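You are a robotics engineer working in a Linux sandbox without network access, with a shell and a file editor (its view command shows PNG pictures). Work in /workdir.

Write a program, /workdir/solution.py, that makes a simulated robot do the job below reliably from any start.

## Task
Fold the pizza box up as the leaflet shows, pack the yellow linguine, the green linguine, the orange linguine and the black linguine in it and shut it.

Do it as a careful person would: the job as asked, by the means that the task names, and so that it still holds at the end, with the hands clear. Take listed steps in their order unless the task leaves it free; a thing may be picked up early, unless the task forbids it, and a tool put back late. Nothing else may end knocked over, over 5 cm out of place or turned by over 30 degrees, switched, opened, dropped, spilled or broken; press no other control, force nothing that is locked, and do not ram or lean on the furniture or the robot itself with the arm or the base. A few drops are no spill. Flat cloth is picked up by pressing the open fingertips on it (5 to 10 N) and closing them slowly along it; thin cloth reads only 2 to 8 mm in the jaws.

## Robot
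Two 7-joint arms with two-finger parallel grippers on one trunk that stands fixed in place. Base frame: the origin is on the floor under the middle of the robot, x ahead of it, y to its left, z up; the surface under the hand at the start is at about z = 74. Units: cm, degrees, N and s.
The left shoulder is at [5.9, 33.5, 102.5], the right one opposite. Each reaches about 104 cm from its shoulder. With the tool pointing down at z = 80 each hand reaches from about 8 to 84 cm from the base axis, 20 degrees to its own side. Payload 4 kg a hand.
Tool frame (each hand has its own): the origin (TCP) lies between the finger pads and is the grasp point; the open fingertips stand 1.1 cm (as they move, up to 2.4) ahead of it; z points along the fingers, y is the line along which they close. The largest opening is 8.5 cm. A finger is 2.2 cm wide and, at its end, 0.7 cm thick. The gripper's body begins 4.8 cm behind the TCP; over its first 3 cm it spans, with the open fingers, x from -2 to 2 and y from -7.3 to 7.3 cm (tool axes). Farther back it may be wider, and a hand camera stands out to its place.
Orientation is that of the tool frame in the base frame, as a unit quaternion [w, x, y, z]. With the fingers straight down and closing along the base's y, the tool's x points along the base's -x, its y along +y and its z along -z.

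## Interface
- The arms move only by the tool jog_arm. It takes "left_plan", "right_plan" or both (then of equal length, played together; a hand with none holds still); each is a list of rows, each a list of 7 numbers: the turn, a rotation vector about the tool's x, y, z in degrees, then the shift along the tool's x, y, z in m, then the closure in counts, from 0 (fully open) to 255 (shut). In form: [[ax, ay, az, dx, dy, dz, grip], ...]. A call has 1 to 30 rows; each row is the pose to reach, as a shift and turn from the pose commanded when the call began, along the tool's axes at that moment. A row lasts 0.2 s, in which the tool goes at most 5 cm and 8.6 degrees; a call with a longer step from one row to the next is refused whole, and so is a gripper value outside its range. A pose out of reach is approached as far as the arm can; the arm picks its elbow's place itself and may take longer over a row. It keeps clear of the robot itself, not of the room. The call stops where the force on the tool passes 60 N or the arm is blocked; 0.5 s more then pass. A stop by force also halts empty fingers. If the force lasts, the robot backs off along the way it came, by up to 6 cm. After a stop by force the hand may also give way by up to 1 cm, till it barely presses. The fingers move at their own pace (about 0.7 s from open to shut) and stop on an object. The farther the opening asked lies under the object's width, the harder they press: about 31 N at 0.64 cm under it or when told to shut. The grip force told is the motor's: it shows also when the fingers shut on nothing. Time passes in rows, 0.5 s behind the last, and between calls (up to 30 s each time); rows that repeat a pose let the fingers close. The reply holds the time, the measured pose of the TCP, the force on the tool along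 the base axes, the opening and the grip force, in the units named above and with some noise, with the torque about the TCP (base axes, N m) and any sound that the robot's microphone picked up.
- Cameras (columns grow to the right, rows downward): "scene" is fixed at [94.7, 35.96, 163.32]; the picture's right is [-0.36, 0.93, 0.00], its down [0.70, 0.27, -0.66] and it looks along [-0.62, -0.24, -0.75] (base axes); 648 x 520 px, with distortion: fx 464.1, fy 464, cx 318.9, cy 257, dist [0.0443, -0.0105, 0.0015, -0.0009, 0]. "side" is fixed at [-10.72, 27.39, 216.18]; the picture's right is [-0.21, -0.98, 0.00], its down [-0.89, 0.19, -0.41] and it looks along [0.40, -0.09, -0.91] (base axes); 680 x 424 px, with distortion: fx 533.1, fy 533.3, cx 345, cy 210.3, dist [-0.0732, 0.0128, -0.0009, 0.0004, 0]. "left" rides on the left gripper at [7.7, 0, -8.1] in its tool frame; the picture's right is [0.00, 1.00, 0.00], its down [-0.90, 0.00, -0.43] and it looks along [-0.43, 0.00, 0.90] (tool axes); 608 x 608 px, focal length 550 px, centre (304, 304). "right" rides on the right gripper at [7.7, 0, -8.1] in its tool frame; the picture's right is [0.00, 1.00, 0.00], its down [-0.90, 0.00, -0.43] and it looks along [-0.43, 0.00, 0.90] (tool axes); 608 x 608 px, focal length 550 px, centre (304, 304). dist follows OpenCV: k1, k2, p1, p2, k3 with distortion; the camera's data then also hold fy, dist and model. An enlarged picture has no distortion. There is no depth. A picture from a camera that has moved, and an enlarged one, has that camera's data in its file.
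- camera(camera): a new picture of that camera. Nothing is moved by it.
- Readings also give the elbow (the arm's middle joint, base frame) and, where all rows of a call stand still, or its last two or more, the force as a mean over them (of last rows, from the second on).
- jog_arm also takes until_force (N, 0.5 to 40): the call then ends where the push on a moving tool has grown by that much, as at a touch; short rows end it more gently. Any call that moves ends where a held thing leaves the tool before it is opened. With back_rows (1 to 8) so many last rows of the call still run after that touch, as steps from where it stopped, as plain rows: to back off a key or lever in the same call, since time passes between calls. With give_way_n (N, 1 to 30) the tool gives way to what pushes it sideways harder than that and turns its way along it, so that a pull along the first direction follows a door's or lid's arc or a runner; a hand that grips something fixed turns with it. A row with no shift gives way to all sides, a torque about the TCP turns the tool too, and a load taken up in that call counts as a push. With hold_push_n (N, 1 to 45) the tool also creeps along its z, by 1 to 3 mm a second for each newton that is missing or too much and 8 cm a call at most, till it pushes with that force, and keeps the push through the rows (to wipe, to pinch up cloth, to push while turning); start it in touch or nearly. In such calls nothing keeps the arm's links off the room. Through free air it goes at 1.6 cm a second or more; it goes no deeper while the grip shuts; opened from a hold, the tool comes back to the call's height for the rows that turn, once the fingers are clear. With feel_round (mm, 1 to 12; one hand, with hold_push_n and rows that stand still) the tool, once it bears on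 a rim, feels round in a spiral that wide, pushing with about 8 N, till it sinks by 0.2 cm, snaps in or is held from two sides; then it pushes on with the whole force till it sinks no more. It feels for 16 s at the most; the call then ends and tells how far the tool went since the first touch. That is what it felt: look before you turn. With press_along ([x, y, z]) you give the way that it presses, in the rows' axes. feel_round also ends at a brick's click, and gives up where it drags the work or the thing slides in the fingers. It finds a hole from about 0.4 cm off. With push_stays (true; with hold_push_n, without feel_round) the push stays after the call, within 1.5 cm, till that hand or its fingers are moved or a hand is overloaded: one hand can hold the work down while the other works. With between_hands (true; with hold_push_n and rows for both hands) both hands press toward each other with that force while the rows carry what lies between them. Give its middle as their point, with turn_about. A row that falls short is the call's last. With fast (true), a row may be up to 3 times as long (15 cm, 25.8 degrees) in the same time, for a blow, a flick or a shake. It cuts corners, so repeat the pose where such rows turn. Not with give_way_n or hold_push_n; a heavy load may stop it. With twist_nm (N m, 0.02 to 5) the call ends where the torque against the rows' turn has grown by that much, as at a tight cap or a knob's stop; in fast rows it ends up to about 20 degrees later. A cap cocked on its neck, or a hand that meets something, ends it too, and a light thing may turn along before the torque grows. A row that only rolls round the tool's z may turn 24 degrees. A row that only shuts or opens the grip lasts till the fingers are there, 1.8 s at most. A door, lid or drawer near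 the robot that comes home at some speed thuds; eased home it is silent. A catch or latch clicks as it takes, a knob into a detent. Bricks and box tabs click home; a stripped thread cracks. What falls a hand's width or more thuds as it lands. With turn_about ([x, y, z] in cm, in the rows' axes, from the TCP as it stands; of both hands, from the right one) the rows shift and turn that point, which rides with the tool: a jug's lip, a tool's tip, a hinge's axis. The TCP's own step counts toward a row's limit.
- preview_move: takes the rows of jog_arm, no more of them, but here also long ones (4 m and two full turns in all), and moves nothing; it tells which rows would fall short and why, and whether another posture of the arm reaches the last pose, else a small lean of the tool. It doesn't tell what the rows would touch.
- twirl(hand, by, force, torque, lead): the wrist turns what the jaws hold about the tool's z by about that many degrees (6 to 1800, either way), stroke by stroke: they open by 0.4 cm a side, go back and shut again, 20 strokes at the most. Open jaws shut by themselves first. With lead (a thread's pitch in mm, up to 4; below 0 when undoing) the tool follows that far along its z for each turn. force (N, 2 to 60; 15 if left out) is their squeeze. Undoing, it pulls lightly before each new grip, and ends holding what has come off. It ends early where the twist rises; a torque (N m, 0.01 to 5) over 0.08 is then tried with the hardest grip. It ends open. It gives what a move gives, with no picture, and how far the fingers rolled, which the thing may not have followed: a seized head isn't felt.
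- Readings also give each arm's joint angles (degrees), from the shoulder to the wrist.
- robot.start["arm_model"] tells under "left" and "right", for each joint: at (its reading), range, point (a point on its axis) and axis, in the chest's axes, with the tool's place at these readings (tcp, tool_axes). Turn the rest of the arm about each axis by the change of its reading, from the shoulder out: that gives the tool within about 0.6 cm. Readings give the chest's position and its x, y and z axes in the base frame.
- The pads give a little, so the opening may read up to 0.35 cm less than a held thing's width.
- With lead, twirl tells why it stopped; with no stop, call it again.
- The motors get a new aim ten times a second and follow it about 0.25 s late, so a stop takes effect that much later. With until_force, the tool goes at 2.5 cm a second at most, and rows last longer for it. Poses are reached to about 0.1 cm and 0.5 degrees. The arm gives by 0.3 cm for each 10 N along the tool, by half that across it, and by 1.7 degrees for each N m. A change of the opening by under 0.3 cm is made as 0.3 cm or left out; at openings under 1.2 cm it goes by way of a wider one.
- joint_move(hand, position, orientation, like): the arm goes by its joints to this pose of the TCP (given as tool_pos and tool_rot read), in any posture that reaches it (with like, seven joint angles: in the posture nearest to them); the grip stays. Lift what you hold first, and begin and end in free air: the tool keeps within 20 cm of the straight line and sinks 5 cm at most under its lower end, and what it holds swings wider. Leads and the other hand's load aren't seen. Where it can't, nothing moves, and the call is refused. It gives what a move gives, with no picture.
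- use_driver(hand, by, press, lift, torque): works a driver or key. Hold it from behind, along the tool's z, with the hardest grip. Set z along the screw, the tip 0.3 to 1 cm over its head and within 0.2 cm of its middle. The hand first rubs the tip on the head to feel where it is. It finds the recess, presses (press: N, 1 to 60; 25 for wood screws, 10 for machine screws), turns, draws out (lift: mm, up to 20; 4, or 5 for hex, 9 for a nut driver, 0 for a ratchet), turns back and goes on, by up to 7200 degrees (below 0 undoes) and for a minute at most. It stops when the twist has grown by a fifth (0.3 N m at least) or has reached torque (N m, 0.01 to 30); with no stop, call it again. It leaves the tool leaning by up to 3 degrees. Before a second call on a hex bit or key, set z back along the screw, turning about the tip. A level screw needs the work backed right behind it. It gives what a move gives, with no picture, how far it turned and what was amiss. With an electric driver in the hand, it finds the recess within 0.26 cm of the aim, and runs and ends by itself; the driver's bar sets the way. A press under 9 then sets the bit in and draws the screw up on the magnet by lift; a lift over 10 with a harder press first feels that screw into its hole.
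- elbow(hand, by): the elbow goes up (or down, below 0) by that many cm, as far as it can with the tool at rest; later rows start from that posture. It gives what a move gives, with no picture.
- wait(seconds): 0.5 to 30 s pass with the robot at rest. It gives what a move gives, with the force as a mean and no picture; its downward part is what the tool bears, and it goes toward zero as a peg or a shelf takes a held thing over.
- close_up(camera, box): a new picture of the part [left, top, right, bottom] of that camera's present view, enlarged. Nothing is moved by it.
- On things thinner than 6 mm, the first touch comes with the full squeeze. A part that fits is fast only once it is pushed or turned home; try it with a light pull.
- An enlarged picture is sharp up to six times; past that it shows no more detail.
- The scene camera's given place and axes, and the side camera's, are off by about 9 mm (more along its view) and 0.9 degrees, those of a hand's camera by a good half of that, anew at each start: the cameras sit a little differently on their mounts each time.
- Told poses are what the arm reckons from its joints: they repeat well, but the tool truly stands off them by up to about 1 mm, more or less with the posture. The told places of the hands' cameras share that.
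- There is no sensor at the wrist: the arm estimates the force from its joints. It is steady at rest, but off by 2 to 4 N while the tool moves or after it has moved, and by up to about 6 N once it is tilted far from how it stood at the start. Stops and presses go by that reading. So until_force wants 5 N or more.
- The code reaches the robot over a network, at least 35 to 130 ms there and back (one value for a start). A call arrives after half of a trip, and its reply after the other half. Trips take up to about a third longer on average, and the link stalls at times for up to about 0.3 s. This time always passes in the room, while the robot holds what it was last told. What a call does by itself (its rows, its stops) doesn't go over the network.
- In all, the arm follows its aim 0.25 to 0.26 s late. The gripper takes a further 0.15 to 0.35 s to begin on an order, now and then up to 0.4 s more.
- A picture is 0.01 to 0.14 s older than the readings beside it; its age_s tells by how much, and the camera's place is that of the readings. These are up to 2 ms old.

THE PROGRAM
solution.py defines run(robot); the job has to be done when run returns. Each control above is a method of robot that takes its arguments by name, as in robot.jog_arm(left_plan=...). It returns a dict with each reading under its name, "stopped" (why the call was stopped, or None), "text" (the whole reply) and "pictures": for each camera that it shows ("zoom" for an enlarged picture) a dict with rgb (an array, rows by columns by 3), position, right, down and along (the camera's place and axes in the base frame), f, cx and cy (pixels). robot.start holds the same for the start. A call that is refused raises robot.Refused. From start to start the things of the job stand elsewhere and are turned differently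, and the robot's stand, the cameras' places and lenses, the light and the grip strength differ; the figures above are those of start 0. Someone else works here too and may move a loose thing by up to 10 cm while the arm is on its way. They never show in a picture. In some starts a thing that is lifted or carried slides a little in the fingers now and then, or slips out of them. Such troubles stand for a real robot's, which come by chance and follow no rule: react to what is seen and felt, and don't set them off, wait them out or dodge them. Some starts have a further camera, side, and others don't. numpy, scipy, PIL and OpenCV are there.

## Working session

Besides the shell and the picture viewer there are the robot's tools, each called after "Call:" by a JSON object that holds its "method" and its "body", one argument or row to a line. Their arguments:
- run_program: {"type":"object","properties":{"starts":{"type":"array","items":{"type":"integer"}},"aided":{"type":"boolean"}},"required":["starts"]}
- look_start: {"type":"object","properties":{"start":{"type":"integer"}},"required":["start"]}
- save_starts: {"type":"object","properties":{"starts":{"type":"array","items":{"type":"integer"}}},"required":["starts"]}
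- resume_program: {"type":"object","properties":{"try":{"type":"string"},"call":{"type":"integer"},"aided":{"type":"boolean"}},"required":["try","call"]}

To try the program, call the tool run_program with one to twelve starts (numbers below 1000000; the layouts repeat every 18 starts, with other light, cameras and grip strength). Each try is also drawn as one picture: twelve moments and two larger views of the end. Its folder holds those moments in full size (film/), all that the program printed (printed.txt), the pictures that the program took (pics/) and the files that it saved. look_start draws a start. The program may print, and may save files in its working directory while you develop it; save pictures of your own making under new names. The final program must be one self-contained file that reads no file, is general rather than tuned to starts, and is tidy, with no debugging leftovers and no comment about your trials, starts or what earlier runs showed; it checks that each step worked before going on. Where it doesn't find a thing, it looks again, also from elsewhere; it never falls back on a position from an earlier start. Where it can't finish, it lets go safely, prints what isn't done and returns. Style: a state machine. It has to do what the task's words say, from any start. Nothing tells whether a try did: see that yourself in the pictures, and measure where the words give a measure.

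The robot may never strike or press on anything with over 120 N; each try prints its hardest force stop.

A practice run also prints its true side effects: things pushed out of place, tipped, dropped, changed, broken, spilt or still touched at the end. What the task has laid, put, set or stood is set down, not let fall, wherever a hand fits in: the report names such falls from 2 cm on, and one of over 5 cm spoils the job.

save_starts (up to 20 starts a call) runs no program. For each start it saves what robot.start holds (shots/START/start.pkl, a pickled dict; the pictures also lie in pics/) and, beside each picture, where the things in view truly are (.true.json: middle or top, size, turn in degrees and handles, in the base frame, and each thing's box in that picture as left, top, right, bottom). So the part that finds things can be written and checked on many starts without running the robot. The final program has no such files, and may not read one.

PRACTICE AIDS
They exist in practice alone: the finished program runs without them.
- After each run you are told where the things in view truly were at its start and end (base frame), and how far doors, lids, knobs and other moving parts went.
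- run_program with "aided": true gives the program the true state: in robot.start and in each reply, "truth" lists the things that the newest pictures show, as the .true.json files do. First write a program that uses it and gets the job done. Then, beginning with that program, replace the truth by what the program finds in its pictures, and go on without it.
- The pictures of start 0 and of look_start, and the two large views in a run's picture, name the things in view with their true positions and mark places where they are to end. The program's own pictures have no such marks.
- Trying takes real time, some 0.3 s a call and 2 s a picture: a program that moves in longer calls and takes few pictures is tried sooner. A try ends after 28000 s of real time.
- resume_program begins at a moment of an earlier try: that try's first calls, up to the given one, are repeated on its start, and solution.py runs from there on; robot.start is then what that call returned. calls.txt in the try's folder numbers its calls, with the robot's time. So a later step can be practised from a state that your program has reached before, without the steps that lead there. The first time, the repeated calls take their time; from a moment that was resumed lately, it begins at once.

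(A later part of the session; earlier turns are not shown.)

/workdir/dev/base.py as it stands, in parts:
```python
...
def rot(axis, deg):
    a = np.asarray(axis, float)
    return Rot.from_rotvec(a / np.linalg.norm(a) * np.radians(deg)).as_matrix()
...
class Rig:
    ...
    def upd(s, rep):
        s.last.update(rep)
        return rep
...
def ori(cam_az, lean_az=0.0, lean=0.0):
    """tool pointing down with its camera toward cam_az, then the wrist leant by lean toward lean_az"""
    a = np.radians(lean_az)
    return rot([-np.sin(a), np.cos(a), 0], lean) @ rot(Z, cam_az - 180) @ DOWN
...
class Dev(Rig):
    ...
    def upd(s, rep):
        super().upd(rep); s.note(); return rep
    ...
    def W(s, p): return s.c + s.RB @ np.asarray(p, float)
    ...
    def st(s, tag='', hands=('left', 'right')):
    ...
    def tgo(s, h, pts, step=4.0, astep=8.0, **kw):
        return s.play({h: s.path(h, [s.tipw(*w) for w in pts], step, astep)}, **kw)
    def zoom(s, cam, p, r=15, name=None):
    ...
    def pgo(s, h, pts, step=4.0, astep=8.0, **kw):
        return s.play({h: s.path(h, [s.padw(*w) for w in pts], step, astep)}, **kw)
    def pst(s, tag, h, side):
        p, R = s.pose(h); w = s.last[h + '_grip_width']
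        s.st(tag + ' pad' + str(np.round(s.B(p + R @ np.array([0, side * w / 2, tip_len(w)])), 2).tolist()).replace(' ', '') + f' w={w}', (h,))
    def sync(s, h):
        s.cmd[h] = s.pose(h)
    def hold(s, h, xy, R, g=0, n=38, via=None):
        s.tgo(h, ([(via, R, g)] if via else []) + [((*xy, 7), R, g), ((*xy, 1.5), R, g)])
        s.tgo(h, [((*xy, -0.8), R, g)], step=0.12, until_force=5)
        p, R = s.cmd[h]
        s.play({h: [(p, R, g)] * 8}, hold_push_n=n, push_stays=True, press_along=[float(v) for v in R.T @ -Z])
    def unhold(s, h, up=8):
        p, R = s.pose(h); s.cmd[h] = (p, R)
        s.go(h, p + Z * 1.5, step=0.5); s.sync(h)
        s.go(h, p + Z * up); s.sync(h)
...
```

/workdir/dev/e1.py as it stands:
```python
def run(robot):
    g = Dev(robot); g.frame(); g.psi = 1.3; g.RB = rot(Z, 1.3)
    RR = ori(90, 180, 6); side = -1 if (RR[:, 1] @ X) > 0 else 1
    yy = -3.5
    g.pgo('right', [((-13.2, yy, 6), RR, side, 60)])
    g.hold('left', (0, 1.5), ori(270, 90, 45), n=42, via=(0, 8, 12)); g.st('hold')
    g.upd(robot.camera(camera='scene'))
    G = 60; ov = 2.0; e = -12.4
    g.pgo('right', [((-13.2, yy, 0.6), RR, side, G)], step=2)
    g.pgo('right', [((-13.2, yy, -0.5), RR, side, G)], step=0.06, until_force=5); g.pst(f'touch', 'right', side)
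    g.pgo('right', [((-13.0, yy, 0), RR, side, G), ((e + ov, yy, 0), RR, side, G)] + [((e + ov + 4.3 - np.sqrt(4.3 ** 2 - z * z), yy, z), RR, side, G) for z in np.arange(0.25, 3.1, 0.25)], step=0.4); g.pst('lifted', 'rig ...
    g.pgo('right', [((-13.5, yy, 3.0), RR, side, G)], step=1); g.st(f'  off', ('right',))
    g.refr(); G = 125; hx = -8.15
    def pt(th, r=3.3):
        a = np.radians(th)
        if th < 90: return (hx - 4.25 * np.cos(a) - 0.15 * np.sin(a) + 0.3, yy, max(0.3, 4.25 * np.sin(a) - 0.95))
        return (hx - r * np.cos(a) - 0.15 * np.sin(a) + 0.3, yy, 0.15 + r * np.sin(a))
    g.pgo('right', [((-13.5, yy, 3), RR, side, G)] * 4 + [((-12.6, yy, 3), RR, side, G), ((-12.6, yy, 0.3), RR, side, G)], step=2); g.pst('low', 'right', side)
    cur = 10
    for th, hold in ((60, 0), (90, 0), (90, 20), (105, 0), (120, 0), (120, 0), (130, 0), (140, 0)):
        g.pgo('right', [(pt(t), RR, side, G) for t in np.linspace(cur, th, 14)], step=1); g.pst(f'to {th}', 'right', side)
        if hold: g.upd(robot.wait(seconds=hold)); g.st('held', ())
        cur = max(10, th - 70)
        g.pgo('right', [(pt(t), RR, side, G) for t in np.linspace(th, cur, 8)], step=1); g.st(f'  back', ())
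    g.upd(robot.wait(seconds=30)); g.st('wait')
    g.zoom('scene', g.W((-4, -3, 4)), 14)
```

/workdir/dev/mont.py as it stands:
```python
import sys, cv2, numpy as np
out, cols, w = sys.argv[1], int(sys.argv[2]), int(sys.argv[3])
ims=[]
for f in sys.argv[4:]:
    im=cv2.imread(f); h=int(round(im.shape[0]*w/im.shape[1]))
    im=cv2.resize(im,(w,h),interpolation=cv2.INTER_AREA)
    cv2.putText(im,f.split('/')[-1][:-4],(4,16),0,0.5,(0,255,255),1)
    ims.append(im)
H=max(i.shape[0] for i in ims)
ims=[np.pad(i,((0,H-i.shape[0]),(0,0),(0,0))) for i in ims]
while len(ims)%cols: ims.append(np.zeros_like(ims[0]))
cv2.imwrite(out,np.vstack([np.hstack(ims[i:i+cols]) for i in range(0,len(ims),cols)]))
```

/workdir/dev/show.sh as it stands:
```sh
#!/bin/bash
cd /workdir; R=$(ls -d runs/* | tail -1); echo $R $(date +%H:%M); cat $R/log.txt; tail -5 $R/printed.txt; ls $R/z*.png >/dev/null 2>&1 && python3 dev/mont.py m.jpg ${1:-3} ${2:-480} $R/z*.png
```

```bash
/workdir/dev/show.sh 1 600
```

```text
runs/013_start15 16:47
STOP stopped in row 14 (left hand): the force on the tool changed by as muc
hold t=13  box=[0.1,-0.0,0.1],1,0 |l [0.05,1.49,1.03] F[-5,13,42] |r [-10.07,-3.48,6.45] F[1,0,0]
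STOP stopped in row 15 (right hand): the force on the tool changed by as mu
touch pad[-13.24,-3.49,0.01] w=6.53 t=18  box=[0.1,-0.0,0.1],1,0 |r [-10.0,-3.49,0.35] F[0,0,1]
lifted pad[-10.21,-3.81,3.09] w=6.72 t=22 RS=46 box=[0.7,-0.1,0.1],2,0 |r [-6.86,-3.78,3.36] F[-12,-4,6]
  off t=24 RS=19 box=[0.7,-0.1,0.1],2,0 |r [-10.3,-3.54,3.38] F[0,0,0]
low pad[-12.63,-3.48,0.25] w=4.32 t=26 RS=18 box=[0.0,0.0,0.1],2,0 |r [-10.48,-3.48,0.47] F[-1,0,0]
to 60 pad[-10.36,-3.52,2.72] w=4.4 t=30 RS=58 box=[0.0,0.0,0.1],2,0 |r [-8.18,-3.53,2.94] F[-5,2,1]
  back t=32 RS=24 box=[0.0,0.0,0.1],2,0
to 90 pad[-8.41,-3.5,3.4] w=4.4 t=35 RS=86 box=[0.1,-0.0,0.1],2,0 |r [-6.22,-3.5,3.61] F[-4,1,1]
  back t=37 RS=42 box=[0.1,-0.0,0.1],2,0
to 90 pad[-8.3,-3.52,3.39] w=4.4 t=41 RS=88 box=[0.1,-0.0,0.1],2,0 |r [-6.11,-3.51,3.6] F[-5,0,-2]
held t=61 RS=89 box=[0.1,-0.1,0.1],2,0
  back t=64 RS=52 box=[0.1,-0.1,0.1],2,0
to 105 pad[-7.85,-3.49,3.37] w=4.45 t=67 RS=95 box=[0.1,-0.1,0.1],2,0 |r [-5.63,-3.48,3.58] F[-11,1,2]
  back t=69 RS=53 box=[0.1,-0.1,0.1],2,0
to 120 pad[-7.58,-3.5,3.36] w=4.61 t=72 RS=99 box=[0.1,-0.1,0.1],2,0 |r [-5.28,-3.49,3.53] F[-19,2,13]
  back t=75 RS=55 box=[0.1,-0.1,0.1],2,0
to 120 pad[-7.5,-3.5,3.36] w=4.56 t=78 RS=99 box=[0.1,-0.1,0.1],2,0 |r [-5.22,-3.49,3.53] F[-19,0,13]
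  back t=80 RS=56 box=[0.1,-0.1,0.1],3,0
to 130 pad[-7.44,-3.55,3.27] w=4.67 t=84 RS=99 box=[0.2,-0.1,0.1],3,0 |r [-5.11,-3.53,3.43] F[-22,0,20]
  back t=87 RS=59 box=[0.2,-0.1,0.1],3,0
to 140 pad[-7.25,-3.5,3.06] w=4.72 t=91 RS=100 box=[0.3,-0.0,0.1],3,0 |r [-4.89,-3.48,3.19] F[-26,0,24]
  back t=94 RS=66 box=[0.3,-0.0,0.1],3,0
wait t=124 RS=66 box=[0.3,-0.0,0.1],3,0 |l [-0.01,1.31,1.01] F[0,4,40] |r [-7.36,-3.47,3.29] F[0,1,0]
```

```bash
cd /workdir; python3 - <<'EOF'
s=open('dev/e1.py').read()
s=s.replace("(0, 1.5), ori(270, 90, 45), n=42, via=(0, 8, 12)","(3.2, 1.5), ori(270, 90, 45), n=42, via=(3, 8, 12)")
s=s.replace("((60, 0), (90, 0), (90, 20), (105, 0), (120, 0), (120, 0), (130, 0), (140, 0))","((90, 0), (120, 0), (120, 5), (120, 15), (120, 30), (120, 30), (130, 0), (140, 0), (140, 10))")
s=s.replace("cur = max(10, th - 70)","cur = max(10, th - 80)")
s=s.replace("g.st(f'  back', ())","g.st(f'  back', ()); g.upd(robot.wait(seconds=3)); g.st('  +3', ())")
open('dev/e1.py','w').write(s)
EOF
cat dev/base.py dev/e1.py > solution.py
```

```text
(no output)
```

Call:
{"method": "run_program", "body": {
  "starts": [15],
  "aided": true
}}

```text
start 15: the program ran to its end; ended at 233 s after 45 calls; force stops 0; side effects: pizza box is still touched; picture: runs/014_start15/film.png
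truly, at the start (base frame, cm): pizza box middle [44.5, -15.8, 74.1], turned -179.0 degrees; linguine middle [49.5, 26.0, 76.5], turned -114.0 degrees; pizza box inside top [44.6, -15.9, 74.3], turned -179.0 degrees; linguine middle [46.0, 18.2, 76.5], turned -44.0 degrees; linguine middle [57.9, 22.2, 76.5], turned 26.0 degrees; linguine middle [54.3, 14.4, 76.5], turned 96.0 degrees; pizza box left side middle [54.9, -15.5, 74.1], turned to 0.0 degrees (shut 90.0, open 0.0); pizza box left back ear middle [55.1, -26.3, 74.1], turned to 0.0 degrees (shut 90.0, open 0.0); pasta nest board middle [51.9, 20.2, 74.5], turned 66.0 degrees; pizza box back wall middle [44.8, -26.6, 74.1], turned to -0.0 degrees (shut 90.0, open 0.0); pizza box left front ear middle [54.6, -4.5, 74.1], turned to -0.0 degrees (shut 90.0, open 0.0); pizza box front wall middle [44.3, -4.9, 74.1], turned to -0.0 degrees (shut 90.0, open 0.0); pizza box leaflet middle [75.2, -27.2, 87.3], turned -73.0 degrees; pizza box wall top middle [44.2, -2.5, 74.1], turned to -0.0 degrees (shut 90.0, open 0.0); pizza box right side middle [34.2, -16.0, 74.1], turned to 0.0 degrees (shut 90.0, open 0.0); pizza box inner wall middle [44.2, 0.0, 74.1], turned to 0.0 degrees (shut 90.0, open 0.0)
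truly, at the end (base frame, cm): pizza box middle [45.4, -16.1, 74.1], turned -178.0 degrees; linguine middle [49.5, 26.0, 76.5], turned -114.0 degrees; pizza box inside top [45.5, -16.3, 74.3], turned -178.0 degrees; linguine middle [46.0, 18.2, 76.5], turned -44.0 degrees; linguine middle [57.9, 22.2, 76.5], turned 26.0 degrees; linguine middle [54.3, 14.4, 76.5], turned 96.0 degrees; pizza box right side middle [37.0, -16.4, 76.3], turned to 81.6 degrees (shut 90.0, open 0.0); pizza box right back ear middle [37.3, -27.2, 76.3], turned to -0.8 degrees (shut 90.0, open 0.0); pizza box left side middle [55.8, -15.7, 74.2], turned to 0.3 degrees (shut 90.0, open 0.0); pizza box front wall middle [45.1, -5.3, 74.2], turned to 0.1 degrees (shut 90.0, open 0.0); pizza box wall top middle [45.0, -2.8, 74.2], turned to -0.0 degrees (shut 90.0, open 0.0); pizza box left front ear middle [55.3, -4.7, 74.2], turned to 0.1 degrees (shut 90.0, open 0.0); pizza box back wall middle [45.8, -26.9, 74.1], turned to 0.1 degrees (shut 90.0, open 0.0); pizza box inner wall middle [44.9, -0.3, 74.2], turned to -0.0 degrees (shut 90.0, open 0.0); pizza box right front ear middle [36.6, -5.4, 76.3], turned to -0.9 degrees (shut 90.0, open 0.0); pizza box left back ear middle [56.1, -26.5, 74.2], turned to 0.3 degrees (shut 90.0, open 0.0)
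truly, parts that move: pizza box left side turns from 90 (shut) to 0 (open) degrees: 0 at the start, 0 to 0.3 on the way, 0.3 at the end; pizza box left back ear turns from 90 (shut) to 0 (open) degrees: 0 at the start, 0 to 0.3 on the way, 0.3 at the end; pizza box back wall turns from 90 (shut) to 0 (open) degrees: -0 at the start, -0 to 0.1 on the way, 0.1 at the end; pizza box left front ear turns from 90 (shut) to 0 (open) degrees: -0 at the start, -0 to 0.1 on the way, 0.1 at the end; pizza box front wall turns from 90 (shut) to 0 (open) degrees: -0 at the start, -0 to 0.1 on the way, 0.1 at the end; pizza box wall top turns from 90 (shut) to 0 (open) degrees: -0 at the start, -0 to -0 on the way, -0 at the end; pizza box right side turns from 90 (shut) to 0 (open) degrees: 0 at the start, 0 to 137.3 on the way, 81.6 at the end; pizza box inner wall turns from 90 (shut) to 0 (open) degrees: 0 at the start, 0 to 0 on the way, -0 at the end
```

```bash
/workdir/dev/show.sh 1 600 | sed 's/box=[^ ]*//'
```

```text
runs/014_start15 16:51
STOP stopped in row 14 (left hand): the force on the tool changed by as muc
hold t=13   |l [3.22,1.52,1.04] F[-5,14,43] |r [-10.03,-3.46,6.4] F[0,1,0]
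STOP stopped in row 15 (right hand): the force on the tool changed by as mu
touch pad[-13.24,-3.46,0.03] w=6.53 t=18   |r [-9.99,-3.47,0.38] F[0,0,2]
lifted pad[-10.21,-3.88,3.07] w=6.72 t=22 RS=46  |r [-6.86,-3.86,3.35] F[-12,-4,6]
  off t=24 RS=18  |r [-10.21,-3.51,3.33] F[1,0,0]
low pad[-12.59,-3.48,0.26] w=4.32 t=26 RS=18  |r [-10.44,-3.48,0.49] F[-2,-1,1]
to 90 pad[-8.33,-3.52,3.33] w=4.4 t=29 RS=88  |r [-6.14,-3.51,3.54] F[-4,2,-2]
  back t=32 RS=43 
  +3 t=35 RS=43 
to 120 pad[-6.57,-3.5,3.0] w=4.4 t=39 RS=118  |r [-4.39,-3.5,3.21] F[-5,1,2]
  back t=41 RS=59 
  +3 t=44 RS=59 
to 120 pad[-6.5,-3.49,2.99] w=4.4 t=48 RS=120  |r [-4.31,-3.49,3.21] F[-4,1,2]
held t=53 RS=120 
  back t=56 RS=70 
  +3 t=59 RS=70 
to 120 pad[-6.54,-3.5,2.98] w=4.35 t=62 RS=119  |r [-4.37,-3.49,3.2] F[-3,1,2]
held t=78 RS=119 
  back t=80 RS=70 
  +3 t=84 RS=70 
to 120 pad[-6.48,-3.5,2.99] w=4.35 t=87 RS=119  |r [-4.32,-3.5,3.21] F[-4,-1,2]
held t=118 RS=119 
  back t=120 RS=70 
  +3 t=124 RS=70 
to 120 pad[-6.44,-3.51,3.0] w=4.35 t=127 RS=119  |r [-4.28,-3.51,3.22] F[-4,-1,2]
held t=158 RS=119 
  back t=160 RS=70 
  +3 t=163 RS=70 
to 130 pad[-5.93,-3.5,2.71] w=4.35 t=167 RS=129  |r [-3.77,-3.5,2.93] F[-5,-1,4]
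  back t=169 RS=72 
  +3 t=173 RS=72 
to 140 pad[-5.66,-3.47,2.45] w=4.4 t=176 RBE=-2 RFE=-2 RS=136  |r [-3.47,-3.47,2.66] F[-5,2,6]
  back t=178 RBE=-1 RFE=-1 RS=75 
  +3 t=182 RBE=-1 RFE=-1 RS=75 
to 140 pad[-5.6,-3.49,2.4] w=4.4 t=185 RBE=-3 RFE=-3 RS=136  |r [-3.41,-3.48,2.62] F[-4,-1,7]
held t=196 RBE=-6 RFE=-6 RS=137 
  back t=199 RBE=-1 RFE=-1 RS=82 
  +3 t=202 RBE=-1 RFE=-1 RS=82 
wait t=233 RBE=-1 RFE=-1 RS=82  |l [3.03,1.29,1.02] F[0,5,41] |r [-7.87,-3.54,2.89] F[1,0,1]
```

```bash
cd /workdir
cat >> dev/base.py <<'EOF'
    def refr(s, cam='scene'):
        s.upd(s.r.camera(camera=cam))
        seen = {t['name'][10:]: t for t in s.last['truth'] if 'pizza box' in t['name']}
        M = {'': (0, 0), 'front wall': (0, 8.65), 'back wall': (0, -8.62), 'left side': (8.15, 0.03), 'right side': (-8.15, 0.03)}
        if abs(seen.get('back wall', {'now': 9})['now']) < 1: M['lid'] = (0, -12.93)
        A = np.array([M[k] for k in M if k in seen]); Bp = np.array([seen[k]['pivot' if k else 'centre'][:2] for k in M if k in seen])
        if len(A) >= 3:
            a, b = A - A.mean(0), Bp - Bp.mean(0)
            s.psi = np.degrees(np.arctan2((a[:, 0] * b[:, 1] - a[:, 1] * b[:, 0]).sum(), (a * b).sum()))
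        else: s.psi = (seen['']['yaw'] + 360) % 360 - 180
        s.RB = rot(Z, s.psi); s.c = np.array([*(Bp.mean(0) - s.RB[:2, :2] @ A.mean(0)), 74.0])
    def flap_R(s, n, az, lean=6):
        R = ori(az, np.degrees(np.arctan2(n[1], n[0])), lean)
        return R, (1 if R[:, 1] @ n > 0 else -1)
    def crack(s, h, o, n, L, az, ov=2.0, top=3.0, G=60, via=()):
        o, n = np.array([*o, 0.0]), np.array([*n, 0.0]); R, side = s.flap_R(n, az)
        P = lambda d, z: (o + n * d + Z * z, R, side, G)
        s.pgo(h, [(v, R, side, G) for v in via] + [P(L + 0.9, 7), P(L + 0.9, 0.6)], step=3)
        s.pgo(h, [P(L + 0.9, -0.6)], step=0.08, until_force=5); s.pst('touch', h, side); s.sync(h)
        s.pgo(h, [P(L + 0.6, -0.03), P(L - ov, -0.03)] + [P(np.sqrt(L * L - z * z) - ov, z) for z in np.linspace(0, top, 13)[1:]], step=0.4); s.pst('cracked', h, side)
        s.pgo(h, [P(L + 1, top), P(L + 1, 7)], step=1.5); s.st('off', ())
    def bend(s, h, o, n, L, az, upto=140, G=125, via=(), start=12, r=None, wait=5):
        o, n = np.array([*o, 0.0]), np.array([*n, 0.0]); R, side = s.flap_R(n, az)
        P = lambda d, z: (o + n * d + Z * z, R, side, G)
        r = r or L - 0.95
        def pt(th):
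            a = np.radians(th)
            if th < 90: return P(L * np.cos(a) + 0.15 * np.sin(a) - 0.3, max(0.25, 0.15 + L * np.sin(a) - (L - r)))
            return P(r * np.cos(a) + 0.15 * np.sin(a) - 0.3, 0.15 + r * np.sin(a))
        s.pgo(h, [(v, R, side, G) for v in via] + [P(L + 0.6, 7), P(L + 0.6, 0.25)], step=3)
        s.pgo(h, [pt(t) for t in np.linspace(start, upto, 22)], step=1)
        s.upd(s.r.wait(seconds=wait)); s.pst('bent', h, side)
        s.pgo(h, [pt(t) for t in np.linspace(upto, 70, 8)] + [P(L * 0.34 + 0.8, 7)], step=1.5); s.st('off', ())
    def ear(s, h, sx, sy, az, via=(), upto=142, r=3.0, z=2.0):
        R = ori(az); wall = np.radians(80)
        up = np.array([sx * np.cos(wall), 0, np.sin(wall)]); inw = np.array([-sx * np.sin(wall), 0, np.cos(wall)]); along = np.array([0, sy, 0.0])
        o = np.array([sx * 8.15, sy * 8.33, 0.15]) + up * (z + 0.7)
        def pt(th, extra=0.0):
            a = np.radians(th); d = along * np.cos(a) + inw * np.sin(a); nrm = along * np.sin(a) - inw * np.cos(a)
            half = 1.1 * abs(R[:, 0] @ nrm) + 1.0 * abs(R[:, 1] @ nrm)
            p = o + d * r + nrm * (0.15 + half + extra); p[2] = z
            return (p, R, 255)
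        p0 = pt(0, 1.0)[0]
        s.tgo(h, [(v, R, 255) for v in via] + [((p0[0], p0[1], 8), R, 255), (p0, R, 255)], step=3)
        s.tgo(h, [pt(t) for t in np.linspace(0, upto, 20)], step=1.2)
        s.upd(s.r.wait(seconds=5)); s.st('ear', (h,))
        p1 = pt(75, 0.5)[0]
        s.tgo(h, [pt(t) for t in np.linspace(upto, 75, 7)] + [(p1, R, 255), ((p1[0], p1[1], 8), R, 255)], step=2); s.st('off', ())
EOF
cat > dev/e1.py <<'EOF'
def run(robot):
    g = Dev(robot); g.refr()
    g.tgo('right', [((-10, -6, 14), ori(90), 60)])
    g.hold('left', (0, 1.5), ori(270, 90, 45), n=42, via=(0, 8, 14)); g.refr()
    g.crack('right', (-8.15, -3.5), (-1, 0), 4.25, 90); g.refr()
    g.crack('right', (8.15, -3.5), (1, 0), 4.25, 90, via=[(-12, -12, 8), (12, -12, 8)]); g.refr()
    g.unhold('left', 3)
    g.hold('left', (-1.5, 1.5), ori(270, 90, 45), g=125, n=35); g.refr()
    g.bend('right', (8.15, -4), (1, 0), 4.25, 90); g.refr()
    g.tgo('right', [((8, -12, 8), ori(90), 125), ((-8, -12, 8), ori(90), 125)])
    g.unhold('left', 3)
    g.hold('left', (1.5, 1.5), ori(270, 90, 45), g=125, n=35); g.refr()
    g.bend('right', (-8.15, -4), (-1, 0), 4.25, 90); g.refr()
    g.zoom('scene', g.W((0, 0, 4)), 18)
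    g.ear('right', -1, -1, 135); g.refr()
    g.ear('right', 1, -1, 45, via=[(-5, -14, 8)]); g.refr()
    g.zoom('scene', g.W((0, 0, 4)), 18)
    g.unhold('left', 8); g.tgo('left', [((-5, 16, 14), ori(225), 255)])
    g.hold('right', (0, -2), ori(90, 270, 35), g=60, n=30); g.refr()
    g.ear('left', -1, 1, 225); g.refr()
    g.ear('left', 1, 1, 315, via=[(-5, 14, 8)]); g.refr()
    g.zoom('scene', g.W((0, 0, 4)), 18); g.st('end')
EOF
cat dev/base.py dev/e1.py > solution.py
```

```text
(no output)
```

Call:
{"method": "run_program", "body": {
  "starts": [15],
  "aided": true
}}

```text
start 15: the program ran to its end; ended at 173 s after 69 calls; force stops 0; side effects: pizza box is still touched; picture: runs/015_start15/film.png
truly, at the start (base frame, cm): pizza box middle [44.5, -15.8, 74.1], turned -179.0 degrees; linguine middle [49.5, 26.0, 76.5], turned -114.0 degrees; pizza box inside top [44.6, -15.9, 74.3], turned -179.0 degrees; linguine middle [46.0, 18.2, 76.5], turned -44.0 degrees; linguine middle [57.9, 22.2, 76.5], turned 26.0 degrees; linguine middle [54.3, 14.4, 76.5], turned 96.0 degrees; pizza box left side middle [54.9, -15.5, 74.1], turned to 0.0 degrees (shut 90.0, open 0.0); pizza box left back ear middle [55.1, -26.3, 74.1], turned to 0.0 degrees (shut 90.0, open 0.0); pasta nest board middle [51.9, 20.2, 74.5], turned 66.0 degrees; pizza box back wall middle [44.8, -26.6, 74.1], turned to -0.0 degrees (shut 90.0, open 0.0); pizza box left front ear middle [54.6, -4.5, 74.1], turned to -0.0 degrees (shut 90.0, open 0.0); pizza box front wall middle [44.3, -4.9, 74.1], turned to -0.0 degrees (shut 90.0, open 0.0); pizza box leaflet middle [75.2, -27.2, 87.3], turned -73.0 degrees; pizza box wall top middle [44.2, -2.5, 74.1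], turned to -0.0 degrees (shut 90.0, open 0.0); pizza box right side middle [34.2, -16.0, 74.1], turned to 0.0 degrees (shut 90.0, open 0.0); pizza box inner wall middle [44.2, 0.0, 74.1], turned to 0.0 degrees (shut 90.0, open 0.0)
truly, at the end (base frame, cm): pizza box middle [44.9, -15.9, 74.1], turned -178.0 degrees; linguine middle [49.5, 26.0, 76.5], turned -114.0 degrees; pizza box inside top [44.9, -16.1, 74.3], turned -178.0 degrees; linguine middle [46.0, 18.2, 76.5], turned -44.0 degrees; linguine middle [57.9, 22.2, 76.5], turned 26.0 degrees; linguine middle [54.3, 14.4, 76.5], turned 96.0 degrees; pizza box left front ear middle [50.7, -7.0, 76.9], turned to 81.9 degrees (shut 90.0, open 0.0); pizza box back wall middle [45.3, -26.8, 74.1], turned to 0.2 degrees (shut 90.0, open 0.0); pizza box left back ear middle [51.5, -24.4, 76.8], turned to 82.2 degrees (shut 90.0, open 0.0); pizza box right back ear middle [38.9, -24.6, 76.8], turned to 86.4 degrees (shut 90.0, open 0.0); pizza box left side middle [53.6, -15.6, 76.2], turned to 75.9 degrees (shut 90.0, open 0.0); pizza box right side middle [36.2, -16.2, 76.2], turned to 75.8 degrees (shut 90.0, open 0.0); pizza box front wall middle [44.5, -5.1, 74.1], turned to -0.0 degrees (shut 90.0, open 0.0); pizza box wall top middle [44.4, -2.6, 74.2], turned to -0.0 degrees (shut 90.0, open 0.0); pizza box inner wall middle [44.3, -0.2, 74.2], turned to -0.0 degrees (shut 90.0, open 0.0); pizza box right front ear middle [38.5, -7.5, 76.9], turned to 82.9 degrees (shut 90.0, open 0.0)
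truly, parts that move: pizza box left side turns from 90 (shut) to 0 (open) degrees: 0 at the start, 0 to 135.3 on the way, 75.9 at the end; pizza box left back ear turns from 90 (shut) to 0 (open) degrees: 0 at the start, -2 to 141.4 on the way, 82.2 at the end; pizza box back wall turns from 90 (shut) to 0 (open) degrees: -0 at the start, -0 to 0.2 on the way, 0.2 at the end; pizza box left front ear turns from 90 (shut) to 0 (open) degrees: -0 at the start, -2 to 140.6 on the way, 81.9 at the end; pizza box front wall turns from 90 (shut) to 0 (open) degrees: -0 at the start, -0 to 0.2 on the way, -0 at the end; pizza box wall top turns from 90 (shut) to 0 (open) degrees: -0 at the start, -0 to -0 on the way, -0 at the end; pizza box right side turns from 90 (shut) to 0 (open) degrees: 0 at the start, 0 to 135.7 on the way, 75.8 at the end; pizza box inner wall turns from 90 (shut) to 0 (open) degrees: 0 at the start, 0 to 0 on the way, -0 at the end
```

```bash
/workdir/dev/show.sh 3 550 | grep -v 'STOP stopped in row .* the force on'
```

```text
runs/015_start15 16:56
touch pad[-13.35,-3.53,0.0] w=6.53 t=18  box=[0.0,-0.0,0.1],1,0 |r [-10.1,-3.54,0.34] F[1,0,2]
cracked pad[-10.26,-3.81,3.05] w=6.72 t=22 RS=46 box=[0.7,-0.1,0.1],3,0 |r [-6.91,-3.78,3.3] F[-13,-4,7]
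off t=24 RS=18 box=[0.7,-0.1,0.1],3,0
touch pad[13.43,-3.44,0.02] w=6.53 t=32 RS=18 box=[0.0,0.0,0.1],3,0 |r [10.18,-3.45,0.33] F[-1,0,3]
cracked pad[9.96,-3.92,3.5] w=6.69 t=37 LS=55 RS=18 box=[-0.5,-0.0,0.1],1,0 |r [6.63,-3.86,3.8] F[11,-4,8]
off t=39 LS=24 RS=18 box=[-0.5,-0.0,0.1],1,0
bent pad[5.75,-4.13,2.49] w=4.4 t=62 LBE=-2 LFE=-2 LS=135 RS=18 box=[-0.0,-0.0,0.1],1,0 |r [3.56,-4.11,2.72] F[6,-1,3]
off t=65 LBE=-1 LFE=-1 LS=79 RS=18 box=[-0.0,-0.0,0.1],1,0
STOP stopped in row 3 (left hand): the held thing left the tool; the comman
bent pad[-5.57,-4.04,2.56] w=4.35 t=90 LBE=-1 LFE=-1 LS=79 RBE=-3 RFE=-3 RS=136 box=[0.0,-0.0,0.1],2,0 |r [-3.4,-4.06,2.74] F[-2,-2,6]
off t=92 LBE=-1 LFE=-1 LS=79 RBE=-1 RFE=-1 RS=79 box=[0.0,-0.1,0.1],2,0
ear t=105 LBE=-1 LFE=-1 LS=79 RBE=149 RFE=-1 RS=74 box=[0.3,0.1,0.1],2,0 |r [-5.88,-6.79,2.08] F[1,-1,2]
off t=108 LFE=-1 LS=79 RBE=86 RFE=-1 RS=73 box=[0.3,0.1,0.1],2,0
ear t=123 LBE=141 LFE=-1 LS=76 RBE=86 RFE=-1 RS=73 box=[-0.0,-0.1,0.1],2,0 |r [5.69,-6.86,1.91] F[0,0,2]
off t=126 LBE=82 LFE=-1 LS=76 RBE=86 RFE=-1 RS=73 box=[-0.0,-0.1,0.1],2,0
STOP stopped in row 2 (left hand): the held thing left the tool; the comman
ear t=152 LBE=82 LFE=-1 LS=76 RBE=86 RFE=143 RS=76 box=[0.0,0.0,0.1],2,0 |l [-5.79,6.81,2.02] F[2,1,2]
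off t=155 LBE=82 LFE=-1 LS=76 RBE=86 RFE=83 RS=76 box=[0.0,0.0,0.1],2,0
ear t=170 LBE=82 LFE=141 LS=76 RBE=86 RFE=83 RS=76 box=[0.0,0.0,0.1],2,0 |l [5.71,6.79,2.04] F[-1,2,2]
off t=173 LBE=82 LFE=82 LS=76 RBE=86 RFE=83 RS=76 box=[0.0,0.0,0.1],2,0
end t=173 LBE=82 LFE=82 LS=76 RBE=86 RFE=83 RS=76 box=[0.0,0.0,0.1],2,0 |l [6.28,11.07,8.0] F[0,0,2] |r [0.13,-2.08,0.83] F[-2,0,30]
```

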